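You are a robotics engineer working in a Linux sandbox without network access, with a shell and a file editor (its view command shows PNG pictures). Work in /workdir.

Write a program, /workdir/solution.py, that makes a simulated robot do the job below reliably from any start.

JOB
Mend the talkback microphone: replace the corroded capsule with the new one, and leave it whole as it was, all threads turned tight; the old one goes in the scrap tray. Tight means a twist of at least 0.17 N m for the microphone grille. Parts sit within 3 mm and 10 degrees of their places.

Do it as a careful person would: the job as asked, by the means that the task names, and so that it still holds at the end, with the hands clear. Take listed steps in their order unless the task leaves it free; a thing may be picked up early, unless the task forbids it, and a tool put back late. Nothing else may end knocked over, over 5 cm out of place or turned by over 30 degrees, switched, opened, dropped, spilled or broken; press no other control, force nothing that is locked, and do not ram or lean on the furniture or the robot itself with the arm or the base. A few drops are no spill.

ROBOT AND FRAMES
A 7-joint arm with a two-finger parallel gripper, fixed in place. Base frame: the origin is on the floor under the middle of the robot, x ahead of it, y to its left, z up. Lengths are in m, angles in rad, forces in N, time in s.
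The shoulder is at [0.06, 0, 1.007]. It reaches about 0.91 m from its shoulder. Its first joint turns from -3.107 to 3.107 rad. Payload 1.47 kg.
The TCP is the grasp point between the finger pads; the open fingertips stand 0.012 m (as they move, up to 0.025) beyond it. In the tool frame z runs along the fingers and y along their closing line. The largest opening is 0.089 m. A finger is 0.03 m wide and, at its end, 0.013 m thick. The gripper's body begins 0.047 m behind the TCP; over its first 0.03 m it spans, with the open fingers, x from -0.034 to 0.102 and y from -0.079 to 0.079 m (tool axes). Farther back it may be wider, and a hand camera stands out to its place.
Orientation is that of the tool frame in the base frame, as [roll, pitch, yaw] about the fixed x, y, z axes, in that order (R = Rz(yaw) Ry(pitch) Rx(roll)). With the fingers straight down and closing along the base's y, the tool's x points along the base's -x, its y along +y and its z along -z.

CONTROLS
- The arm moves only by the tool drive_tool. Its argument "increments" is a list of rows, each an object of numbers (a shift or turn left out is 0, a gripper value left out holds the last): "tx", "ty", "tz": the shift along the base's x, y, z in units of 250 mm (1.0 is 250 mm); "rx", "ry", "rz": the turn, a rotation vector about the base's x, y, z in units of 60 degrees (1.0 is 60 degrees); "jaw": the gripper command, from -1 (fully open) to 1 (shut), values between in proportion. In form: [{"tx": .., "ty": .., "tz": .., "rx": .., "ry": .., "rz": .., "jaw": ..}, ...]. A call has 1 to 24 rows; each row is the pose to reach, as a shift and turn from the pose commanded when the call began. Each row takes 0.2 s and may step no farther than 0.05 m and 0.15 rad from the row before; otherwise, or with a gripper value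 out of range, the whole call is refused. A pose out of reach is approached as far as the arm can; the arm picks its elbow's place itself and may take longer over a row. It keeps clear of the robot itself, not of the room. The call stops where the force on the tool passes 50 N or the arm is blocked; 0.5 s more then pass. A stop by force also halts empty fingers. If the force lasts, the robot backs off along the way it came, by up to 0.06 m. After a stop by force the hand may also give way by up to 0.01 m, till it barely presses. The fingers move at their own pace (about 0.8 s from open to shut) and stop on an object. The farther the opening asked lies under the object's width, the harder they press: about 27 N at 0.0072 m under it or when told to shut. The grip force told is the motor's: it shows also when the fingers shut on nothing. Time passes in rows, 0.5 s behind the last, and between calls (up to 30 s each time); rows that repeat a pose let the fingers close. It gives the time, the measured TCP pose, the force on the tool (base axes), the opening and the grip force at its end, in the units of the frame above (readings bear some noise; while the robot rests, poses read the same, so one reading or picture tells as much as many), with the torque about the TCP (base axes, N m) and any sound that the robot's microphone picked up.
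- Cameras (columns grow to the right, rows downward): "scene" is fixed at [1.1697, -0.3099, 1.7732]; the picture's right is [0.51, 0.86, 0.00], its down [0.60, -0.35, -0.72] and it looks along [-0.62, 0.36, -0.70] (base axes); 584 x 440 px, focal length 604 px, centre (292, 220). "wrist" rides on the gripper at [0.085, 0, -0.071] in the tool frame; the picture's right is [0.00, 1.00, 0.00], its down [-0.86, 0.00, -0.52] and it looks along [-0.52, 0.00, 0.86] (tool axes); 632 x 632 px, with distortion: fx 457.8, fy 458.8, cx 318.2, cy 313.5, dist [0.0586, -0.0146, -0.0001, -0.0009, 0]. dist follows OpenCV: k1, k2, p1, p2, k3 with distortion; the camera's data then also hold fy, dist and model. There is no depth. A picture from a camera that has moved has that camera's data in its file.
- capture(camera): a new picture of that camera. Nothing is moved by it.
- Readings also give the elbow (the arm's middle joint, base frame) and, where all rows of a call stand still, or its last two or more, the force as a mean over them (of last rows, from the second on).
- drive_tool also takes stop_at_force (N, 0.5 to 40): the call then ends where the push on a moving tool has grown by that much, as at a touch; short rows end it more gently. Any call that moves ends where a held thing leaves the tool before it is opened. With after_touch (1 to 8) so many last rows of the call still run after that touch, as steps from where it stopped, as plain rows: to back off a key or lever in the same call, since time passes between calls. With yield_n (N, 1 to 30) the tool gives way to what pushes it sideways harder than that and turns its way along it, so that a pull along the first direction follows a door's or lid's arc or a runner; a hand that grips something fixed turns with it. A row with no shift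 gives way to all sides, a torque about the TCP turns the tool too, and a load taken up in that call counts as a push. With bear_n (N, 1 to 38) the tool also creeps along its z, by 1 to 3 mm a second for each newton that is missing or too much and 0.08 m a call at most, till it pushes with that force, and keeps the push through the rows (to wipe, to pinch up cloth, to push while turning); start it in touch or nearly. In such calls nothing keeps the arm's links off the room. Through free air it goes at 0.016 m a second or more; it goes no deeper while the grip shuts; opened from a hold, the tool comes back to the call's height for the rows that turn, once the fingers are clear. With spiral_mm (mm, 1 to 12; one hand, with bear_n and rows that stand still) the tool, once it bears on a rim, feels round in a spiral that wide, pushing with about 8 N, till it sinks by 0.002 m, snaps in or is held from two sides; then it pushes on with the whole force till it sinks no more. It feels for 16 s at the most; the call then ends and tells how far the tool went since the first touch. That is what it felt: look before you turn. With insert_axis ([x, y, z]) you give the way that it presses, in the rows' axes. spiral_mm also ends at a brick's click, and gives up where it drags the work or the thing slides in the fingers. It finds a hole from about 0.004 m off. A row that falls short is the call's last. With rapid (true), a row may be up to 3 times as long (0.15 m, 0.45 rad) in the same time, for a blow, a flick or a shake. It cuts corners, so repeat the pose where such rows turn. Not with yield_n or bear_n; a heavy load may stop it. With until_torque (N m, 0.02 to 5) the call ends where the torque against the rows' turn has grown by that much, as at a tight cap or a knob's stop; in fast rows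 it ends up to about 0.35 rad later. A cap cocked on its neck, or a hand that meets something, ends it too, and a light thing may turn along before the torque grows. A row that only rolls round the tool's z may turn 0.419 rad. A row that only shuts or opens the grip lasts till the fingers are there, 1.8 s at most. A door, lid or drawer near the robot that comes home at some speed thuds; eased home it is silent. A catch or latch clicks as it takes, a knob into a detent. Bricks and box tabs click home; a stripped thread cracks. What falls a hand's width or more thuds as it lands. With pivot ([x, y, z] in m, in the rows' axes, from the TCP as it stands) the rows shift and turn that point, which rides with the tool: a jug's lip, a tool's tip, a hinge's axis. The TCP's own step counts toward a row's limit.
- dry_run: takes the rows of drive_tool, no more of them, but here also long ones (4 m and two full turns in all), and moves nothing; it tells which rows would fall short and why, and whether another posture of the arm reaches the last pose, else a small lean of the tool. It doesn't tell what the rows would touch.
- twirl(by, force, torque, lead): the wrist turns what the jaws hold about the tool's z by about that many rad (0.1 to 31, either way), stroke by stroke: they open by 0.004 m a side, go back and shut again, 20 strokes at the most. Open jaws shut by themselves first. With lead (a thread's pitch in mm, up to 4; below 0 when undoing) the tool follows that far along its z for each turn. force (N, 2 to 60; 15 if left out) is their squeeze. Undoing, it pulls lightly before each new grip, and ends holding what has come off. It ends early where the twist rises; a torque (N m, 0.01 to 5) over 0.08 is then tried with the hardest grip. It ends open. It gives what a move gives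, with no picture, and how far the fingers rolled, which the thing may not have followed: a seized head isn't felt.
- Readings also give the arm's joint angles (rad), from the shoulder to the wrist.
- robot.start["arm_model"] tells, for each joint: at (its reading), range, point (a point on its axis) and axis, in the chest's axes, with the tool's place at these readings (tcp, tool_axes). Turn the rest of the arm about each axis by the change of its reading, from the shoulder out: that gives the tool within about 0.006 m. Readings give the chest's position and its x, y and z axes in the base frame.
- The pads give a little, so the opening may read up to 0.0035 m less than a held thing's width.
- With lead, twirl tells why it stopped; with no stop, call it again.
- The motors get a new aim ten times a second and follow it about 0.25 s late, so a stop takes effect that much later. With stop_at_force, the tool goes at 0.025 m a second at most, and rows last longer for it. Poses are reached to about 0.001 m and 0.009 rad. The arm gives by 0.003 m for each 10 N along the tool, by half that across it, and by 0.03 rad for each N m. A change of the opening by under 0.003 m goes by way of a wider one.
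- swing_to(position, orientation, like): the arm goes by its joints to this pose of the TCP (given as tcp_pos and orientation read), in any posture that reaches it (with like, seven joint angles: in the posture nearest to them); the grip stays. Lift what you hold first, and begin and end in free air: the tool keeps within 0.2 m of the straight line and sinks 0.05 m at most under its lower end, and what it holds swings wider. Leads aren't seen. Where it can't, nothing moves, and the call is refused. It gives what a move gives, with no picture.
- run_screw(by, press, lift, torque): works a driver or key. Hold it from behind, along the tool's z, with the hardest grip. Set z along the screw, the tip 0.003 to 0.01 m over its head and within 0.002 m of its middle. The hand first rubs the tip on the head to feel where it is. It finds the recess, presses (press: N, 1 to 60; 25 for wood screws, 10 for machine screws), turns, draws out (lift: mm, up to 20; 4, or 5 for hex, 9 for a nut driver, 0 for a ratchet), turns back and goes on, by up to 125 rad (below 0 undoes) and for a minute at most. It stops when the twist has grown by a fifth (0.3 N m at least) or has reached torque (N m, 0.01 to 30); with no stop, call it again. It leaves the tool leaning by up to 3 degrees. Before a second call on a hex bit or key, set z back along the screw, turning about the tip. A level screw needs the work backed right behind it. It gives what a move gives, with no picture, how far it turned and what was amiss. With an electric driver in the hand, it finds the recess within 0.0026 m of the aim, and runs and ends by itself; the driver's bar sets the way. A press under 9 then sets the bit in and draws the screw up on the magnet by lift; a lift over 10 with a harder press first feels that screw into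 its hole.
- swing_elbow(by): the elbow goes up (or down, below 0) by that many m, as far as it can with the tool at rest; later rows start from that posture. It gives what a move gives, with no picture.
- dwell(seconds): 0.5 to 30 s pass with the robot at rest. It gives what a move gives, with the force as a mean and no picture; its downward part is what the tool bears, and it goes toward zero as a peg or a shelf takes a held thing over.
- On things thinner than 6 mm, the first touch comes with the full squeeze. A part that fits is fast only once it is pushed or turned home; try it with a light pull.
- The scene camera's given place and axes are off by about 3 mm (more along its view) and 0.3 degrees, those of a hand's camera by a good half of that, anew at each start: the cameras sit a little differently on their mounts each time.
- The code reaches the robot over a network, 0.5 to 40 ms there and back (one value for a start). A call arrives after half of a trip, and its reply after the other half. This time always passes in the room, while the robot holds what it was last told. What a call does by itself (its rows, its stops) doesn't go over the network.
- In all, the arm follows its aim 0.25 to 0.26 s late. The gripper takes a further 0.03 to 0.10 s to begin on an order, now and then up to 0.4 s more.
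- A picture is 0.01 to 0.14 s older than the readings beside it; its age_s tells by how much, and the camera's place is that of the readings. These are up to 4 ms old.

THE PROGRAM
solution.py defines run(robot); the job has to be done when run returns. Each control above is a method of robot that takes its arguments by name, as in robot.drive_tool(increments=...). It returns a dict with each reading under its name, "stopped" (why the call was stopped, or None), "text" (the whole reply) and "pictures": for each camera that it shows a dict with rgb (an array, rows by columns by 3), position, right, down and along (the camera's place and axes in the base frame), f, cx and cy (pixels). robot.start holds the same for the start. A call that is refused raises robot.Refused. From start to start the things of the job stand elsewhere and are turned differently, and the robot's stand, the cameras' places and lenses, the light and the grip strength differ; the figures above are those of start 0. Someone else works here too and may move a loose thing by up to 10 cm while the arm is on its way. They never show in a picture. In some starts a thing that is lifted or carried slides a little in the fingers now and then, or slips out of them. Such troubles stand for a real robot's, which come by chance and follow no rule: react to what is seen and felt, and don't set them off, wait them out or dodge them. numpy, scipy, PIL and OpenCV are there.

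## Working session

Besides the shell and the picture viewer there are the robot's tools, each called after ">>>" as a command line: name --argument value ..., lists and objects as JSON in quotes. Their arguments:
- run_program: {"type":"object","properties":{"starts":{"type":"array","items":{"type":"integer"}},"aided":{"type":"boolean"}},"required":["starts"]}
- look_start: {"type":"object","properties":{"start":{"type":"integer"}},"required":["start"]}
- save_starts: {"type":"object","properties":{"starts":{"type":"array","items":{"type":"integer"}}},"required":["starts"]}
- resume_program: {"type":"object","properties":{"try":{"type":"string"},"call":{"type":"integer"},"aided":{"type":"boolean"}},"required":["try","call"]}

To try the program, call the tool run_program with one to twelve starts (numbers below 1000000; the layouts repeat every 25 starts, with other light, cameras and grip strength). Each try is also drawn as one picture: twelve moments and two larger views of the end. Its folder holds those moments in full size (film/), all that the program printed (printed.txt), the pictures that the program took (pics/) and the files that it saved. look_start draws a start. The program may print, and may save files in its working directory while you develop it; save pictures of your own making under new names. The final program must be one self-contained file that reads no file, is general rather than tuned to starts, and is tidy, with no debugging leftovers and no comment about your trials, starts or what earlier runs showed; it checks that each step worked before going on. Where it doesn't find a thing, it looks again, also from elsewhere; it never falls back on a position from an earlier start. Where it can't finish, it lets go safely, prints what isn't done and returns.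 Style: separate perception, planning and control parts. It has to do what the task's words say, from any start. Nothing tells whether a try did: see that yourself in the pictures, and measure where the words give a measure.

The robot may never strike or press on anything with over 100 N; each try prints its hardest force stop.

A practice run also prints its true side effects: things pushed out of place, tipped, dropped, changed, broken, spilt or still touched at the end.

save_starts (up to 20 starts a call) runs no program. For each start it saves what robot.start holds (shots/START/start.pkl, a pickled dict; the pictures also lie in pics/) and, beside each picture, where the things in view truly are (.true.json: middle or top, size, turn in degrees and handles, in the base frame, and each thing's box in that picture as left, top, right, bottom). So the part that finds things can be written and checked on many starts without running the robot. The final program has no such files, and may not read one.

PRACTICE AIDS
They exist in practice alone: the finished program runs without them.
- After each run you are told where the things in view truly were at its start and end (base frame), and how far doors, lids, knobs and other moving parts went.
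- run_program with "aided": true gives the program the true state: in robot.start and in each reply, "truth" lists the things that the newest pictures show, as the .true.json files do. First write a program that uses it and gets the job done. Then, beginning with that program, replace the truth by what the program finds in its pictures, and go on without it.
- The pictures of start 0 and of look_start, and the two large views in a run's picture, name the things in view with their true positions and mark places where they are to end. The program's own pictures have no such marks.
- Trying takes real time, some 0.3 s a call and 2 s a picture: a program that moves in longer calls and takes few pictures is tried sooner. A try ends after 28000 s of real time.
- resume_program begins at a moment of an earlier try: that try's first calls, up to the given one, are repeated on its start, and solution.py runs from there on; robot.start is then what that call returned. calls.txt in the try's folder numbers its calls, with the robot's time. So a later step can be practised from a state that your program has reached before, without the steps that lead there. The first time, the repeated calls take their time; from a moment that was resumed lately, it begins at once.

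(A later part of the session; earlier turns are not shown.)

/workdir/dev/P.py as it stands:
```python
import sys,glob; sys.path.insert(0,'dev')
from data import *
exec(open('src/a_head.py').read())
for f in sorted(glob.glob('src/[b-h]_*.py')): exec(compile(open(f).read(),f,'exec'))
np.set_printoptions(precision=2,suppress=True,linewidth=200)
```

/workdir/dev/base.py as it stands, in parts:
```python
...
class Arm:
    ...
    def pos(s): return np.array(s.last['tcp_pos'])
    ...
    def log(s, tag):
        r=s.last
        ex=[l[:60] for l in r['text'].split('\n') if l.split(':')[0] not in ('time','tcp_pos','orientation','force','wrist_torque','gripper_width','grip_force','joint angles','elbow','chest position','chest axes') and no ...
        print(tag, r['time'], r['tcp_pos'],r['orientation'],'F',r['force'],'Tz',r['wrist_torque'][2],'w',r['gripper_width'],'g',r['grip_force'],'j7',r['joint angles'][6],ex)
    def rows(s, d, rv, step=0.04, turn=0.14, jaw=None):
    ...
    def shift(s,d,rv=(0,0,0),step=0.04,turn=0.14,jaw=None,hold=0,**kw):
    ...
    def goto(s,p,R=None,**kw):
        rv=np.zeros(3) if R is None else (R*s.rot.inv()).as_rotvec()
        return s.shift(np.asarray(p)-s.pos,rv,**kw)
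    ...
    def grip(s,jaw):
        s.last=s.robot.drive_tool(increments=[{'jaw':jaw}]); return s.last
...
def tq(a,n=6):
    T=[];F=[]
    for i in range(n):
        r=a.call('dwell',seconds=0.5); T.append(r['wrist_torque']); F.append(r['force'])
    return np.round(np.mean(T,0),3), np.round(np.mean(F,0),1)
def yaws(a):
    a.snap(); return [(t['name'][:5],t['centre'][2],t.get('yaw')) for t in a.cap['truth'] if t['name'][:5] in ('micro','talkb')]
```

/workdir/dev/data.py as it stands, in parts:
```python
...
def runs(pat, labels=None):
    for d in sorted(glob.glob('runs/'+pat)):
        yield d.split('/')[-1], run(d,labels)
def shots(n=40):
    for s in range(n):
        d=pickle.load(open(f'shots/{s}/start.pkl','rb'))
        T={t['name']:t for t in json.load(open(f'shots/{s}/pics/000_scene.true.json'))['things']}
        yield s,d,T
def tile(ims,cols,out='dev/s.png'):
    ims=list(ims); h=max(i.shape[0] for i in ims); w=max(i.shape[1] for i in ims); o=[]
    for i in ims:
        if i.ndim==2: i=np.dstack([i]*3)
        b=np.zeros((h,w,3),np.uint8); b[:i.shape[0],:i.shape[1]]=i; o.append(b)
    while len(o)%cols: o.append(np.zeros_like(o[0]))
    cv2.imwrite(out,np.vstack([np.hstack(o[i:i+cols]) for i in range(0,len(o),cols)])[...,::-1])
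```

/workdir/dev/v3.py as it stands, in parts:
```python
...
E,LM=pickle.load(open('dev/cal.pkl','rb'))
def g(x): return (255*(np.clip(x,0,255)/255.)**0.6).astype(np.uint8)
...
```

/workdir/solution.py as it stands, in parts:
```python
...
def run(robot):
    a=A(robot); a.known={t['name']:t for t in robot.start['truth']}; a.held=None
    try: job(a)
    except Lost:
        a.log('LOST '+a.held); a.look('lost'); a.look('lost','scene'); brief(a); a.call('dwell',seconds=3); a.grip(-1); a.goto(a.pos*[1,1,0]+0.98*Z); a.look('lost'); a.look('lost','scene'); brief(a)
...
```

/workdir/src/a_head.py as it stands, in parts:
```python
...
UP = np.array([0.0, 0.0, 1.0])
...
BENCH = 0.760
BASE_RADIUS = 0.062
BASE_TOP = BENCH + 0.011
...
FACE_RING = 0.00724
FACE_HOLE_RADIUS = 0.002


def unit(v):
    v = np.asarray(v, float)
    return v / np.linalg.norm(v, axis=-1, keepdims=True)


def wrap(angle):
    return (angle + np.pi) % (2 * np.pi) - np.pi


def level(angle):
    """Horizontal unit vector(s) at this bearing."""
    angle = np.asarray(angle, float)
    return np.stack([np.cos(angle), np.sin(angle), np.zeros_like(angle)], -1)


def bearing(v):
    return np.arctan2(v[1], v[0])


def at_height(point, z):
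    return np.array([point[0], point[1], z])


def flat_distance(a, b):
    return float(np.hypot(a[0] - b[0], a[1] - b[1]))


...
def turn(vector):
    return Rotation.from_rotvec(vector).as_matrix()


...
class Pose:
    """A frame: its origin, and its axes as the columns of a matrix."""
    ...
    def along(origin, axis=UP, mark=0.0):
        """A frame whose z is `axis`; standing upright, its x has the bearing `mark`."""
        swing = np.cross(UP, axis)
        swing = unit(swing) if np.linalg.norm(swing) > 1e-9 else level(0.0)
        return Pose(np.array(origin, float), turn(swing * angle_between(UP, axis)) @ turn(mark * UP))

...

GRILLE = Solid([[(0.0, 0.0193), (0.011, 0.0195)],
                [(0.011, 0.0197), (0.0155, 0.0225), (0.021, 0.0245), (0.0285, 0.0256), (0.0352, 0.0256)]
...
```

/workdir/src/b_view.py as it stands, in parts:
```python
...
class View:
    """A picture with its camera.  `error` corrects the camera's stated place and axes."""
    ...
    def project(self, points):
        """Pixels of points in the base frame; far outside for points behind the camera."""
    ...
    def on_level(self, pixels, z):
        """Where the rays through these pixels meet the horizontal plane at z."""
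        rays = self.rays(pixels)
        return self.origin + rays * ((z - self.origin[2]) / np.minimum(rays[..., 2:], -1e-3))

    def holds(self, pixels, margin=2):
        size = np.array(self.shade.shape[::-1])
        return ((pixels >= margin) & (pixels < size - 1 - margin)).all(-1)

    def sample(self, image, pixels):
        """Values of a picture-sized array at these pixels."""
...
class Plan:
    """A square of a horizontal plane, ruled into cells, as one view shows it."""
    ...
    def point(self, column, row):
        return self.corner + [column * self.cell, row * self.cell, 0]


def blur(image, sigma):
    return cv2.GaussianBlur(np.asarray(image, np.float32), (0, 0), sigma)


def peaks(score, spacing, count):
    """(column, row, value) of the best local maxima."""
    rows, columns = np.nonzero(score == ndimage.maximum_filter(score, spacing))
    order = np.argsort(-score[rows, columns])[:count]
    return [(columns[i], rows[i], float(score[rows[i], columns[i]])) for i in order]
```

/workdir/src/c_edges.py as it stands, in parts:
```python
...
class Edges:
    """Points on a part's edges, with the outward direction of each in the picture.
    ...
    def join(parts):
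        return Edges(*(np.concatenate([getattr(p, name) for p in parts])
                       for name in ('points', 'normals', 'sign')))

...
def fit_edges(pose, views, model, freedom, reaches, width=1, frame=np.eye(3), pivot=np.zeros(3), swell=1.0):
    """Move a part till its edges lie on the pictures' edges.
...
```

View /workdir/dev/s.png

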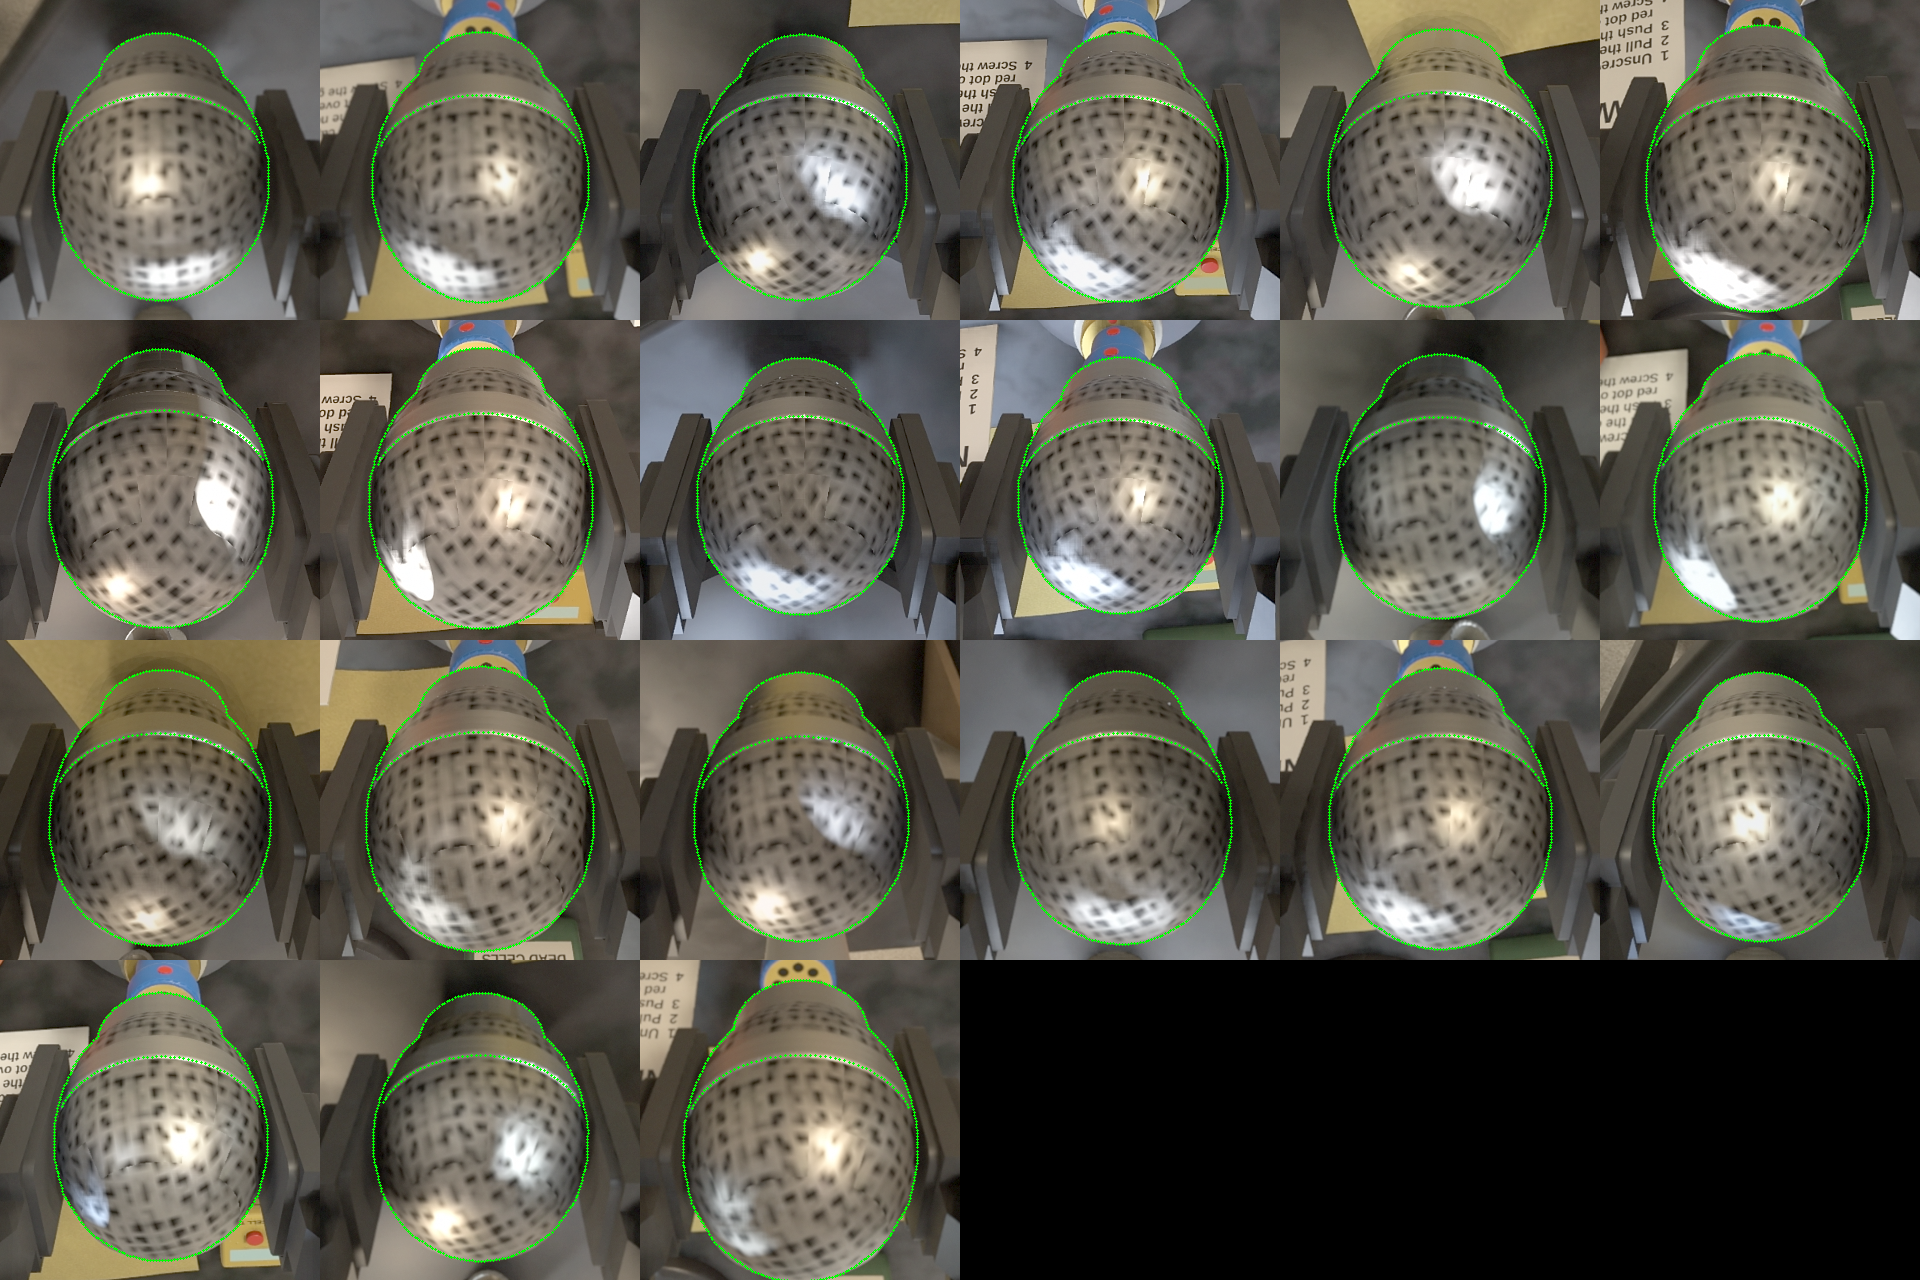

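```bash
cd /workdir && sed -i 's/GRILLE = Solid(\[\[(0.0, 0.0193)/GRILLE = Solid([[(0.0003, 0.0191)/' src/a_head.py && cat > dev/t_card.py <<'EOF'
exec(open('dev/v3.py').read().split("if __name__")[0])
np.set_printoptions(precision=4)
rs=run('runs/013_start7'); i=9
v=View(rs[0]['pic'],E[i]); px=np.array([(111,271),(253,269),(253,354),(96,361.)])
b=v.on_level(px[:2],.76); print(b,np.linalg.norm(b[0]-b[1]))
for z in (.84,.85,.86,.87):
    t=v.on_level(px[2:],z); print(z,np.linalg.norm(t[0]-t[1]),t.mean(0)-b.mean(0))
def card_edges_for(W,D,H,z0):
    c=np.array([[0,-W/2,z0],[0,W/2,z0],[D,W/2,H],[D,-W/2,H]])
    def model(view,pose):
        parts=[]; P=view.project(pose(c))
        for k in range(4):
            t=np.linspace(.05,.95,30)[:,None]; pts=c[k]+t*(c[(k+1)%4]-c[k]); d=unit(P[(k+1)%4]-P[k]); n=d[::-1]*[1,-1]; n*=np.sign(n@(P[k]-P.mean(0)))
            parts.append(Edges(pts,np.tile(n,(30,1)),np.zeros(30,int)))
        return Edges.join(parts)
    return model
views=[View(r['pic'],E[i]) for r in rs if r['label'] in('over','tray_after','socket','mic')]; views=[views[k] for k in (0,1,3,4,5)]
p0=Pose.along(b.mean(0),UP,bearing(b[1]-b[0])-np.pi/2)
def cost(x):
    p,s=fit_edges(p0,views,card_edges_for(*x),[.01,.01,0,0,0,.1],(12,6,3),width=3,swell=0); return -s
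t=v.on_level(px[2:],.85).mean(0)-b.mean(0)
r=minimize(cost,[np.linalg.norm(b[0]-b[1]),np.hypot(*t[:2]),.09,0.001],method='Nelder-Mead',options=dict(maxfev=120,initial_simplex=np.array([np.linalg.norm(b[0]-b[1]),np.hypot(*t[:2]),.09,0.001])+np.vstack([np.zeros(4),np.eye(4)*.005]))); print(r.x,r.fun)
m=card_edges_for(*r.x); p,s=fit_edges(p0,views,m,[.01,.01,0,0,0,.1],(12,6,3),width=3,swell=0); ims=[]
for w in views+[View([r for r in rs if r['label']=='socket'][1]['pic'],E[i])]:
    im=g(w.rgb).copy()
    for q in w.project(p(m(w,p).points)): cv2.circle(im,tuple(np.round(q).astype(int)),2,(0,255,0),-1)
    ims.append(cv2.resize(im,(500,500),interpolation=cv2.INTER_AREA))
tile(ims,3)
EOF
python dev/t_card.py
```

```text
[[ 0.6306 -0.0598  0.76  ]
 [ 0.635   0.0778  0.76  ]] 0.13767214967541402
0.84 0.13763273408025362 [0.0469 0.0043 0.08  ]
0.85 0.1334410249587916 [0.0397 0.0086 0.09  ]
0.86 0.1292493158373295 [0.0326 0.0128 0.1   ]
0.87 0.12505760671586746 [0.0255 0.017  0.11  ]
[0.1384 0.0291 0.0938 0.009 ] -0.20893769244240198
```

View /workdir/dev/s.png

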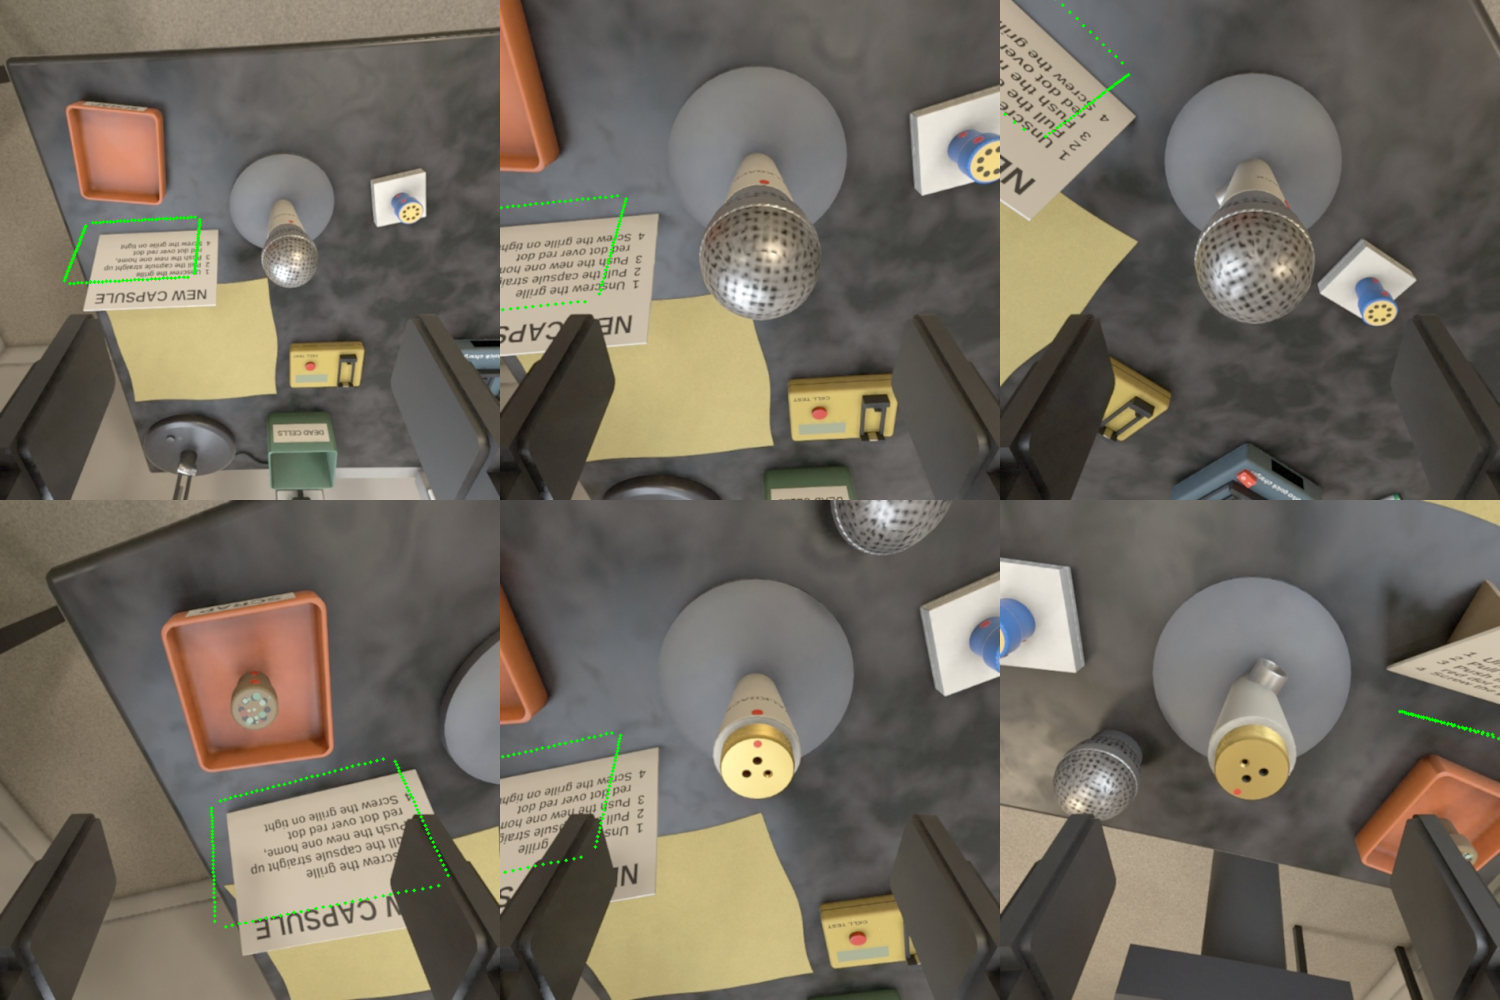

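```bash
cd /workdir && cat > dev/t_card.py <<'EOF'
exec(open('dev/v3.py').read().split("if __name__")[0])
np.set_printoptions(precision=4)
rs=run('runs/013_start7'); i=9
views=[View(r['pic'],E[i]) for r in rs if r['label'] in('over','tray_after','socket','mic')]; views=[views[k] for k in (0,1,3,4,5,6)]
obs={'bl':{0:(99,231),3:(227,313)},'br':{0:(219,230),1:(159,214),2:(136,117),3:(416,270),4:(159,248),5:(388,169)},'tr':{0:(217,305),1:(148,343),2:(30,219),4:(156,394)},'tl':{0:(83,311),3:(244,455)}}
P={}
for k,o in obs.items():
    r=least_squares(lambda p: np.concatenate([views[j].project(p)-np.array(q)*1.264 for j,q in o.items()]),[.63,.05,.8]); P[k]=r.x; print(k,r.x,r.fun.std())
print(np.linalg.norm(P['bl']-P['br']),np.linalg.norm(P['tl']-P['tr']),P['tr']-P['br'],P['tl']-P['bl'],np.degrees(bearing(P['br']-P['bl'])))
EOF
python dev/t_card.py
```

```text
bl [ 0.6528 -0.0518  0.7659] 1.4869243430892032
br [0.6578 0.0956 0.7628] 1.3740573542941457
tr [0.7086 0.0953 0.8473] 1.6749573992320077
tl [ 0.7117 -0.0552  0.8457] 0.4723754231044375
0.1475650710285589 0.15060610828496526 [ 0.0508 -0.0003  0.0846] [ 0.0588 -0.0034  0.0798] 88.08295515514008
```

```bash
cd /workdir && python - <<'EOF'
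s=open('src/a_head.py').read()
s=s.replace("FACE_HOLE_RADIUS = 0.002\n","""FACE_HOLE_RADIUS = 0.002
TRAY_SIZE = (0.090, 0.100)
TRAY_RIM = BENCH + 0.026
TRAY_FLOOR = BENCH + 0.004
CARD_CORNERS = np.array([[0, -0.075, 0.003], [0, 0.075, 0.003], [0.054, 0.075, 0.087], [0.054, -0.075, 0.087]])
""")
open('src/a_head.py','w').write(s)
EOF
cat > src/f_survey.py <<'EOF'

def hues(view):
    """Log ratios of red to green and of green to blue."""
    red, green, blue = np.moveaxis(blur(view.rgb, 0.7) + 10, 2, 0)
    return np.log(red / green), np.log(green / blue)


def ramp(value, low, high):
    return np.clip((value - low) / (high - low), 0, 1).astype(np.float32)


def find_trays(view, near, half):
    """Orange patches of the tray's size, the best first, each with its misfit in size."""
    warm, pale_blue = hues(view)
    plan = Plan(view, at_height(near, TRAY_RIM), half, 0.002)
    found = []
    for threshold in (0.35, 0.5, 0.65):
        orange = (plan.of(((warm > threshold) & (pale_blue > 0.15)).astype(np.float32)) > 0.5) & plan.seen
        orange = cv2.morphologyEx(orange.astype(np.uint8), cv2.MORPH_OPEN, np.ones((2, 2)))
        for contour in cv2.findContours(orange, cv2.RETR_EXTERNAL, cv2.CHAIN_APPROX_SIMPLE)[0]:
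            middle, sides, angle = cv2.minAreaRect(contour)
            size = np.sort(sides) * plan.cell
            if size[0] < 0.07 or size[1] > 0.14 or cv2.contourArea(contour) < 0.6 * sides[0] * sides[1]:
                continue
            mark = np.radians(angle + (0 if sides[0] < sides[1] else 90))
            found.append((Pose.along(at_height(plan.point(*middle), BENCH), UP, mark),
                          float(np.abs(size - TRAY_SIZE).sum())))
    return sorted(found, key=lambda item: item[1])


def find_bases(view, near, half):
    """Places where a bright disc of the base's size shows, the best first, with scores."""
    plan = Plan(view, at_height(near, BASE_TOP), half, 0.0025)
    down, right = np.gradient(blur(plan.of(view.shade), 1.0))
    slope = -(right + 1j * down)
    strength = plan.seen * np.abs(slope) / (np.abs(slope) + 0.02)
    span = np.arange(-int(BASE_RADIUS / plan.cell) - 4, int(BASE_RADIUS / plan.cell) + 5)
    spokes = span[None] + 1j * span[:, None]
    ring = np.exp(-0.5 * ((np.abs(spokes) - BASE_RADIUS / plan.cell) / 0.8) ** 2)
    score = 0
    for order, part in itertools.product((1, 2, 3, 4), (np.cos, np.sin)):
        score = score + cv2.filter2D((strength * part(order * np.angle(slope))).astype(np.float32), -1,
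                                     ring * part(order * np.angle(spokes)) / ring.sum() / 4,
                                     borderType=cv2.BORDER_CONSTANT)
    return [(at_height(plan.point(column, row), BENCH), value) for column, row, value in peaks(score, 21, 4)]


def card_edges(view, pose):
    corners = view.project(pose(CARD_CORNERS))
    along = np.linspace(0.05, 0.95, 30)[:, None]
    sides = []
    for k in range(4):
        normal = unit(corners[k] - corners[k - 1])[::-1] * [1, -1]
        normal *= np.sign(normal @ (corners[k] - corners.mean(0)))
        sides.append(Edges(CARD_CORNERS[k - 1] + along * (CARD_CORNERS[k] - CARD_CORNERS[k - 1]),
                           np.tile(normal, (len(along), 1)), np.zeros(len(along), int)))
    return Edges.join(sides)


def find_card(view, near):
    """The instruction card: the middle of its lower edge, x the way it leans; or None."""
    warm, pale_blue = hues(view)
    light = cv2.morphologyEx(view.shade, cv2.MORPH_CLOSE, np.ones((5, 5)))
    bench = np.median(Plan(view, at_height(near, BENCH), 0.12, 0.005).of(view.shade))
    pale = ramp(light - bench, 0.3, 0.7) * ramp(pale_blue, 0.6, 0.45) * ramp(warm, 0.5, 0.35)
    middle = CARD_CORNERS.mean(0)
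    rim = np.concatenate([np.linspace(CARD_CORNERS[k - 1], CARD_CORNERS[k], 4, endpoint=False) for k in range(4)])
    probes = middle + np.concatenate([(rim - middle) * scale for scale in (0.4, 0.85, 1.25)])
    weights = np.repeat([0.5, 0.5, -0.8], len(rim)) / len(rim)
    places = Plan(view, at_height(near, BENCH), 0.3, 0.01).points.reshape(-1, 3)
    options = []
    for mark in bearing(near - view.origin) + np.radians(np.arange(-70, 71, 10)):
        pixels = view.project(places[:, None] + probes @ turn(mark * UP).T)
        score = (view.sample(pale, pixels) * view.holds(pixels)) @ weights
        options.append((score.max(), Pose.along(places[score.argmax()], UP, mark)))
    fits = [fit_edges(pose, [view], card_edges, [0.01, 0.01, 0, 0, 0, 0.1], (14, 10, 6, 3), width=4, swell=2)
            for score, pose in sorted(options, key=lambda option: -option[0])[:3] if score > 0.4]
    pose, support = max(fits, key=lambda fit: fit[1], default=(None, 0))
    return pose if support > 0.25 else None


class BenchMap:
    """Where the bench lies bare round the microphone, and where it ends."""

    def __init__(self, view, centre, hidden):
        self.plan = plan = Plan(view, at_height(centre, BENCH), 0.5, 0.003)
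        warm, pale_blue = (plan.of(blur(hue, 1.5)) for hue in hues(view))
        shade = plan.of(blur(view.shade, 1.2))
        seen = plan.seen & (plan.of(hidden.astype(np.float32)) == 0)
        reach = np.linalg.norm(plan.points - at_height(centre, BENCH), axis=2)
        around = seen & (reach > BASE_RADIUS + 0.01) & (reach < BASE_RADIUS + 0.05)
        plain = (seen & (np.hypot(*np.gradient(blur(shade, 0.8))) < 0.085)
                 & (shade < np.median(shade[around]) + 0.75)
                 & (warm < np.median(warm[around]) + 0.2) & (pale_blue < np.median(pale_blue[around]) + 0.25))
        patches = ndimage.label(ndimage.binary_opening(plain, iterations=2))[0]
        shares = np.bincount(patches[around]) / around.sum()
        self.bare = np.isin(patches, np.nonzero(shares[1:] > 0.04)[0] + 1)
        specks = ndimage.binary_fill_holes(self.bare) & ~self.bare
        self.bare |= specks & ~ndimage.binary_propagation(ndimage.binary_erosion(specks, iterations=2), mask=specks)
        top = np.zeros(plain.shape, np.uint8)
        cells = np.argwhere(self.bare | (reach < BASE_RADIUS))[:, ::-1].astype(np.int32)
        self.border = cv2.convexHull(cells)[:, 0]
        cv2.fillConvexPoly(top, self.border, 1)
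        self.top = top > 0
        self.room = ndimage.distance_transform_edt(self.bare) * plan.cell
        self.inland = ndimage.distance_transform_edt(self.top) * plan.cell

    def front_edge(self):
        """A point on the edge that faces the robot, and the level direction into the bench."""
        corners = np.array([self.plan.point(*cell) for cell in cv2.approxPolyDP(self.border, 3, True)[:, 0]])
        sides = np.roll(corners, -1, 0) - corners
        inward = np.cross(UP, sides) * np.sign(np.cross(sides[0], corners.mean(0) - corners[0])[2])
        best = np.argmax((inward @ level(bearing(corners.mean(0) - SHOULDER))))
        return corners[best], unit(inward[best])

EOF
cat >> src/a_head.py <<'EOF'
SHOULDER = np.array([0.06, 0.0, 1.007])
EOF
cat > dev/t_survey.py <<'EOF'
exec(open('dev/v3.py').read().split("if __name__")[0])
import time
ims=[]
for i,(n,rs) in enumerate(runs('013*',['over'])):
    t0=time.time(); r=rs[0]; v=View(r['pic']); m=find_bases(v,r['pos'],.45)[0][0]; tr=find_trays(v,m,.4); c=find_card(v,m)
    hid=np.zeros((632,632),np.uint8); cv2.fillConvexPoly(hid,np.array([[0,430],[75,375],[125,385],[155,490],[100,632],[0,632]]),1); hid|=hid[:,::-1]
    B=BenchMap(v,m,hid); p,d=B.front_edge(); T=r['T']['talk scrap']
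    print(n,'tray',(tr[0][0].origin-T['top'])[:2]*1000,'%.0f %.3f'%(np.degrees(wrap(2*(bearing(tr[0][0].axes[:,0])-np.radians(T['yaw'])))/2),tr[0][1]),'card',None if c is None else '%.3f %.0f'%((c.origin-p)@d,np.degrees(bearing(c.axes[:,0]))),'back %.0f micdepth %.3f'%(np.degrees(bearing(d)),(m-p)@d),'%.1fs'%(time.time()-t0))
    im=g(B.plan.of(v.rgb))*B.plan.seen[...,None]; im[B.bare]=im[B.bare]*[.6,1,.6]+[0,20,0]; cv2.polylines(im,[B.border],True,(255,0,0))
    if c is not None: cv2.polylines(im,[np.round((v.on_level(v.project(c(CARD_CORNERS)),BENCH)-B.plan.corner)[:,:2]/.003).astype(int)],True,(0,0,255))
    ims.append(cv2.resize(im,None,fx=1.3,fy=1.3))
tile(ims,4)
for s,d,T in shots():
    v=View(d['pictures']['scene']); tr=find_trays(v,[.3,0.1,0],.8); print(s,[(int(1000*flat_distance(p.origin,T['talk scrap']['top'])),int(f*1000)) for p,f in tr],end='; ')
EOF
python dev/t_survey.py
```

```text
013_start0 tray [-1.62  2.8 ] 1 0.005 card 0.193 -0 back 0 micdepth 0.155 1.0s
013_start1 tray [-0.86  5.85] -0 0.005 card 0.191 -0 back 0 micdepth 0.107 1.0s
013_start10 tray [-1.12  1.61] -0 0.009 card 0.189 45 back 46 micdepth 0.114 1.0s
013_start11 tray [-1.   2.2] 2 0.008 card 0.187 -0 back 1 micdepth 0.164 1.0s
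013_start13 tray [-1.68  3.61] 1 0.013 card 0.193 -0 back 0 micdepth 0.102 1.0s
013_start2 tray [0.08 4.4 ] 1 0.004 card 0.183 45 back 45 micdepth 0.156 1.1s
013_start3 tray [1.3 3.1] 0 0.004 card 0.189 -1 back 1 micdepth 0.126 1.0s
013_start5 tray [ 0.48 -0.71] 0 0.005 card 0.161 -1 back 9 micdepth 0.194 1.0s
013_start6 tray [2.5 4.6] -1 0.006 card 0.192 -0 back 1 micdepth 0.140 0.9s
013_start7 tray [1.96 7.9 ] 0 0.008 card 0.192 -0 back -1 micdepth 0.159 0.9s
013_start8 tray [1.45 2.66] -1 0.009 card 0.190 0 back 1 micdepth 0.098 1.2s
013_start9 tray [4.61 3.54] -1 0.007 card 0.193 -1 back 0 micdepth 0.132 1.4s
0 [(8, 13), (8, 20), (8, 30)]; 1 [(18, 46), (17, 51)]; 2 [(2, 21), (2, 23)]; 3 [(5, 6), (4, 18), (4, 24)]; 4 [(9, 18), (7, 22)]; 5 [(6, 11), (5, 24), (5, 28)]; 6 [(16, 30), (15, 43), (16, 48)]; 7 [(1, 9), (1, 22), (1, 28)]; 8 [(5, 29), (5, 38), (5, 40)]; 9 [(8, 28), (7, 33)]; 10 [(10, 10), (11, 19), (11, 27)]; 11 [(14, 16), (12, 32), (12, 35)]; 12 [(1, 16), (0, 31), (0, 33)]; 13 [(10, 43), (11, 48), (11, 52)]; 14 [(4, 10), (4, 14), (3, 20)]; 15 [(2, 11), (13, 40), (13, 46)]; 16 []; 17 [(3, 12), (5, 40), (5, 48)]; 18 []; 19 [(6, 16), (7, 22), (6, 27)]; 20 [(14, 18), (10, 37), (10, 41)]; 21 [(4, 10), (6, 29), (5, 33)]; 22 [(6, 11), (11, 13), (10, 22)]; 23 [(11, 14), (9, 22)]; 24 [(4, 9), (2, 15), (2, 19)]; 25 [(2, 34), (1, 48), (0, 53)]; 26 [(13, 54)]; 27 []; 28 [(17, 41), (16, 50)]; 29 []; 30 [(3, 27), (3, 35)]; 31 [(7, 11), (7, 21)]; 32 [(7, 48), (6, 64)]; 33 [(3, 42), (4, 44)]; 34 [(9, 35), (9, 48), (9, 52)]; 35 [(5, 6), (5, 27), (5, 32)]; 36 [(3, 31)]; 37 [(4, 6), (4, 19), (4, 23)]; 38 [(11, 29), (11, 47), (11, 50)]; 39 [(6, 6), (7, 16), (6, 26)]; 
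```

View /workdir/dev/s.png

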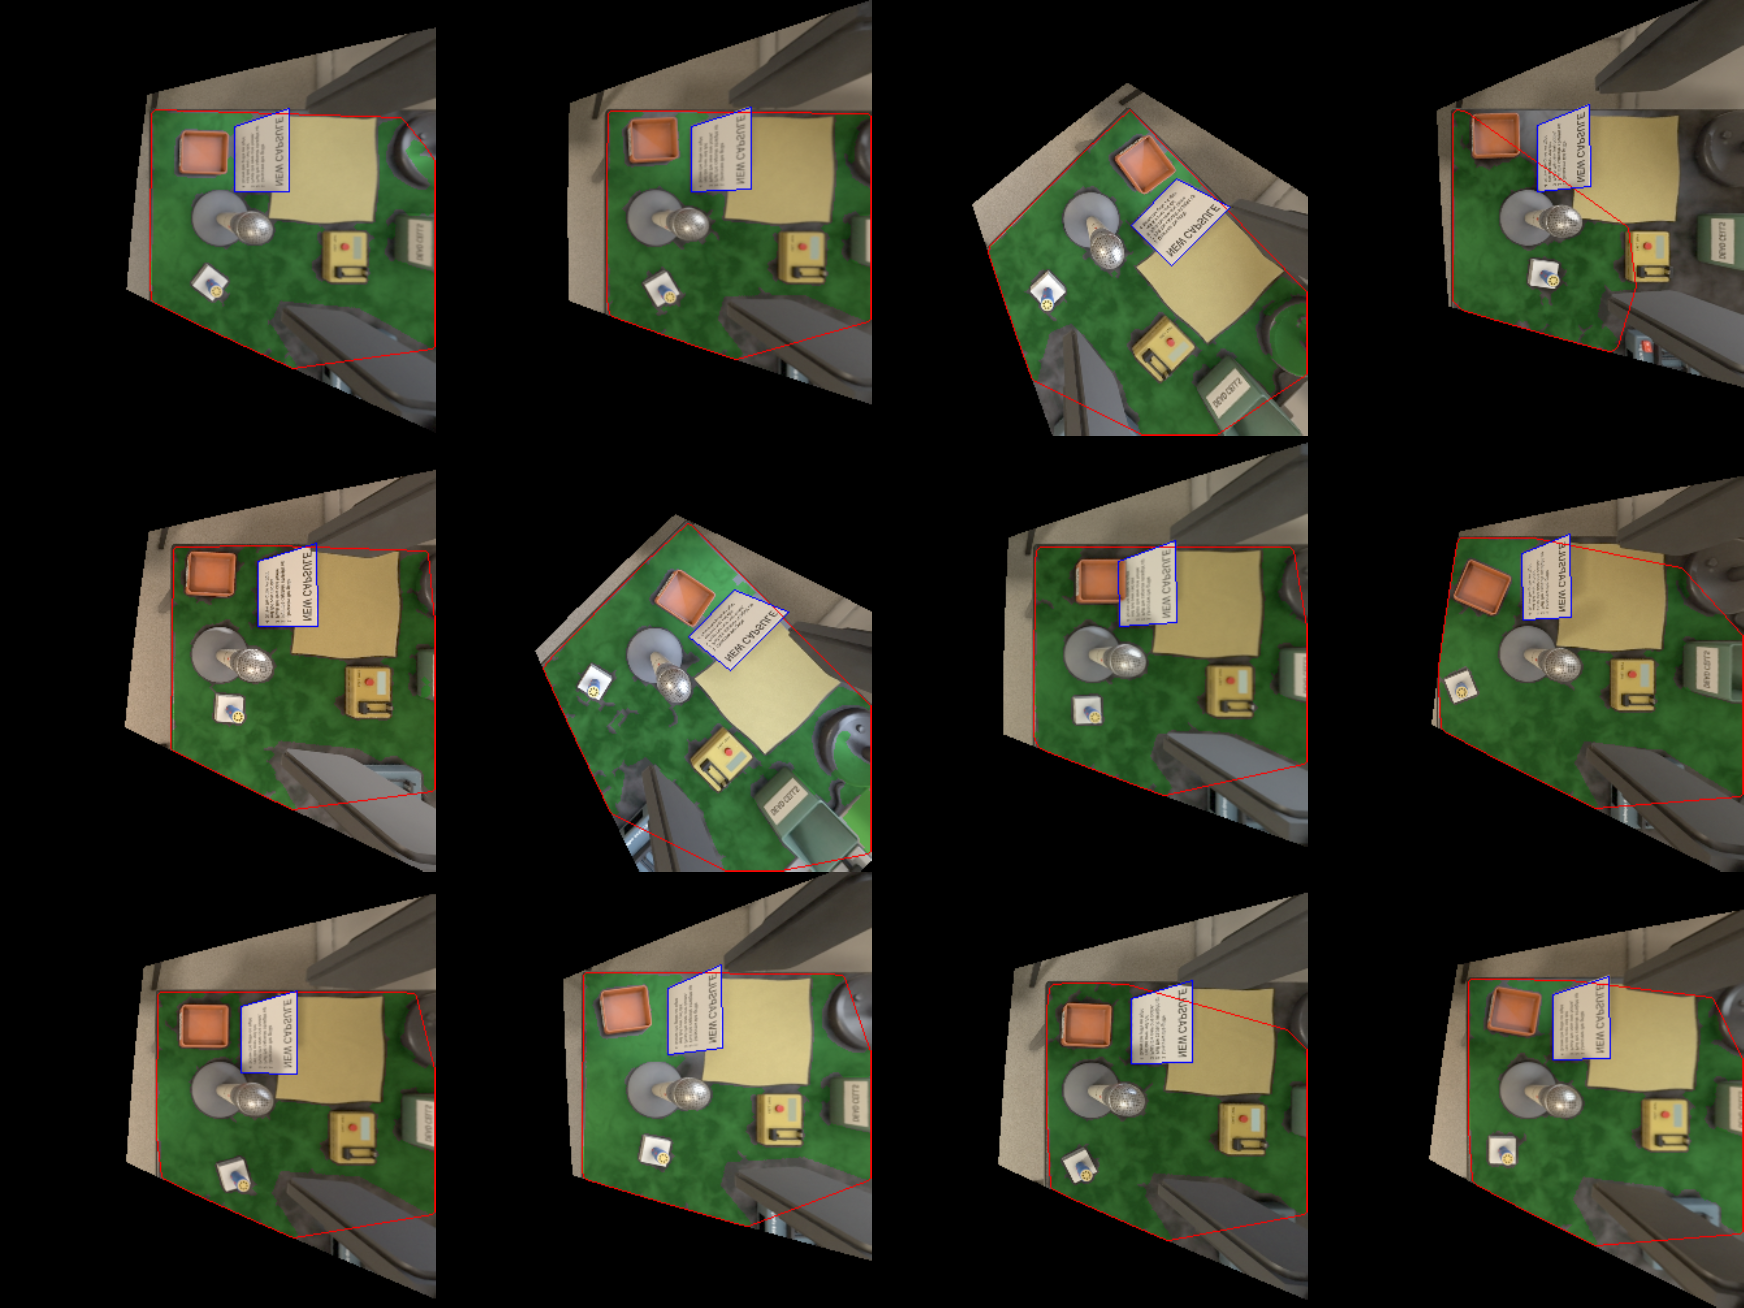

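```bash
cd /workdir && cat dev/base.py > solution.py && cat >> solution.py <<'EOF'
Z=np.array([0,0,1.])
def run(robot):
    a=Arm(robot); T={t['name']:t for t in robot.start['truth']}
    m=np.array(T['talkback microphone']['centre'])*[1,1,0]; rad=np.arctan2(m[1],m[0]-.06)
    a.goto(m+0.96*Z,down(rad+0.5)); a.grip(-0.45); a.goto(m+0.90*Z)
    for i in range(6):
        a.goto(m+0.895*Z,down(rad+0.5)); print('settle',np.round((a.pos-m-0.895*Z)*1000,1),np.round((a.rot*down(rad+0.5).inv()).as_rotvec()*1000),end=' | ')
    a.grip(1); print(); print(tq(a))
    for i in range(4):
        a.shift(0.0007*Z); print('up',a.pos[2],tq(a,3)[1],end=' ')
    print(); a.shift(-0.0028*Z)
    for k in range(4):
        a.last=robot.drive_tool(increments=[{}]*3,bear_n=6); a.log('bear')
        a.shift(0*Z,5.2*Z,turn=0.41 if k else 0.3,bear_n=6); a.log('stroke'); print(yaws(a))
        if k<3: a.grip(-0.4); a.shift(0*Z,-5.2*Z,turn=0.41); a.goto(m+(0.896+0.0008*k)*Z,down(rad+0.5)); a.grip(1)
    a.shift(0.003*Z); a.log('unload'); a.shift(0.012*Z,step=0.003,stop_at_force=3); a.log('pull'); print(yaws(a))
    a.shift(-0.02*Z,step=0.003,stop_at_force=3); a.log('seat')
    for k in range(5):
        a.last=robot.drive_tool(increments=[{}]*3,bear_n=6)
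        a.last=robot.drive_tool(increments=a.rows(0*Z,-(5.0 if k<3 else 3.4)*Z,turn=0.41 if k<3 else 0.15),bear_n=6,until_torque=0.15); a.log('stroke'); print(yaws(a))
        if a.last['stopped']: break
        a.grip(-0.4); a.shift(0*Z,(5.0 if k<3 else 3.4)*Z,turn=0.41); a.goto(m+(0.897-0.0008*k)*Z); a.grip(1)
    print({k:v for k,v in a.last.items() if k not in('pictures','truth')})
    for i in range(7):
        print(tq(a,4),a.last['orientation'][2],yaws(a)); a.last=robot.drive_tool(increments=a.rows(0*Z,-0.08*Z)*2,bear_n=6)
    a.grip(-0.6); a.goto(m+0.96*Z); print(yaws(a))
    print(robot.dry_run(increments=a.rows([0.2,0.1,0],[0,0,0]))['text'][:900])
EOF
grep -rhi "heard" runs/013_start1/printed.txt runs/013_start0/printed.txt | cut -c150-400 | head
```

```text
d thing left the tool; the commande']
the held thing left the tool; the commande']
```

>>> run_program --starts '[7]' --aided true

```text
start 7: the program ran to its end; ended at 167 s after 138 calls; force stops 0; side effects: none; picture: runs/014_start7/film.png
truly, at the start (base frame, m): talkback microphone middle [0.626, 0.175, 0.812], turned -103.0 degrees; new capsule middle [0.625, 0.313, 0.786], turned -59.0 degrees; microphone grille middle [0.626, 0.175, 0.884], turned -103.0 degrees; talk scrap top [0.556, 0.0, 0.764], turned -98.0 degrees; scrap tray middle [0.556, 0.0, 0.773], turned -98.0 degrees
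truly, at the end (base frame, m): talkback microphone middle [0.626, 0.176, 0.812], turned -105.0 degrees; new capsule middle [0.625, 0.313, 0.786], turned -59.0 degrees; microphone grille middle [0.626, 0.176, 0.884], turned -11.0 degrees; talk scrap top [0.556, 0.0, 0.764], turned -98.0 degrees; white capsule block middle [0.625, 0.313, 0.767], turned -79.0 degrees; scrap tray middle [0.556, 0.0, 0.773], turned -98.0 degrees; tester key middle [0.888, 0.215, 0.782], slid to -0.0 (shut 0.0, open 0.002); duster middle [0.862, 0.042, 0.76]; battery tester middle [0.9, 0.24, 0.775], turned 0.0 degrees
truly, parts that move: tester key slides from 0 (shut) to 2 (open) mm: -0 at the start, -0 to -0 on the way, -0 at the end

stroke 129.4 [0.6261, 0.1752, 0.895] [3.142, 0.001, 2.353] F [0.8, 0.9, 1.1] Tz -0.17 w 0.0485 g 26.1 j7 -1.88 ['stopped in row 5: the torque grew by the amount asked; the c']
[('talkb', 0.812, -103.0), ('micro', 0.884, 1.0)]
{'stopped': 'stopped in row 5: the torque grew by the amount asked; the commanded pose is now the measured one', 'text': "time: 129.4\ntcp_pos: [0.6261, 0.1752, 0.895]\norientation: [3.142, 0.001, 2.353]\nforce: [0.8, 0.9, 1.1]\nwrist_torque: [-0.03, 0.0, -0.17]\ngripper_width: 0.0485\ngrip_force: 26.1\njoint angles: [-0.101, 0.525, 0.499, 1.606, -0.278, 1.08, -1.88]\nelbow: [0.2473, 0.0052, 1.2358]\njoints allow a turn about the tool's z of: [5.236, -1.571]\nchest position: [-0.0001, -0.0001, 1.007]\nchest axes: [[1.0, 0.0, 0.0], [0.0, 1.0, 0.0], [0.0, 0.0, 1.0]]\nstopped in row 5: the torque grew by the amount asked; the commanded pose is now the measured one", 'time': 129.4, 'tcp_pos': [0.6261, 0.1752, 0.895], 'orientation': [3.142, 0.001, 2.353], 'force': [0.8, 0.9, 1.1], 'wrist_torque': [-0.03, 0.0, -0.17], 'gripper_width': 0.0485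, 'grip_force': 26.1, 'joint angles': [-0.101, 0.525, 0.499, 1.606, -0.278, 1.08, -1.88], 'elbow': [0.2473, 0.0052, 1.2358], "joints allow a turn about the tool's z of": [5.236, -1.571], 'chest position': [-0.0001, -0.0001, 1.007], 'chest axes': [[1.0, 0.0, 0.0], [0.0, 1.0, 0.0], [0.0, 0.0, 1.0]], 'stopped in row 5': 'the torque grew by the amount asked; the commanded pose is now the measured one'}
(array([-0.002,  0.015, -0.162]), array([ 1.2, -0.6,  0. ])) 2.353 [('talkb', 0.812, -103.0), ('micro', 0.884, 1.0)]
(array([-0.025,  0.128,  0.298]), array([-1.7, -2. ,  6.2])) 2.286 [('talkb', 0.812, -103.0), ('micro', 0.884, -3.0)]
(array([-0.02 ,  0.11 ,  0.258]), array([-2.4, -2.4,  6.4])) 2.212 [('talkb', 0.812, -103.0), ('micro', 0.884, -7.0)]
(array([-0.017,  0.095,  0.715]), array([-1.8, -2.2,  5.6])) 2.142 [('talkb', 0.812, -104.0), ('micro', 0.884, -10.0)]
(array([-0.038,  0.028,  0.605]), array([ 0.1, -0.7,  4. ])) 2.058 [('talkb', 0.812, -105.0), ('micro', 0.884, -11.0)]
(array([-0.028,  0.01 ,  0.525]), array([-0.1, -0.6,  4.5])) 1.974 [('talkb', 0.812, -105.0), ('micro', 0.884, -11.0)]
(array([-0.025,  0.102,  0.42 ]), array([-2.4, -0.8,  5.6])) 1.897 [('talkb', 0.812, -105.0), ('micro', 0.884, -11.0)]
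[('talkb', 0.812, -105.0), ('micro', 0.884, -11.0)]
would fall short: row 3, 4, 5, 6 (row 3: the arm is stretched; short by 0.009 m and 0.0 rad; no clear posture reaches the last pose from here)
```

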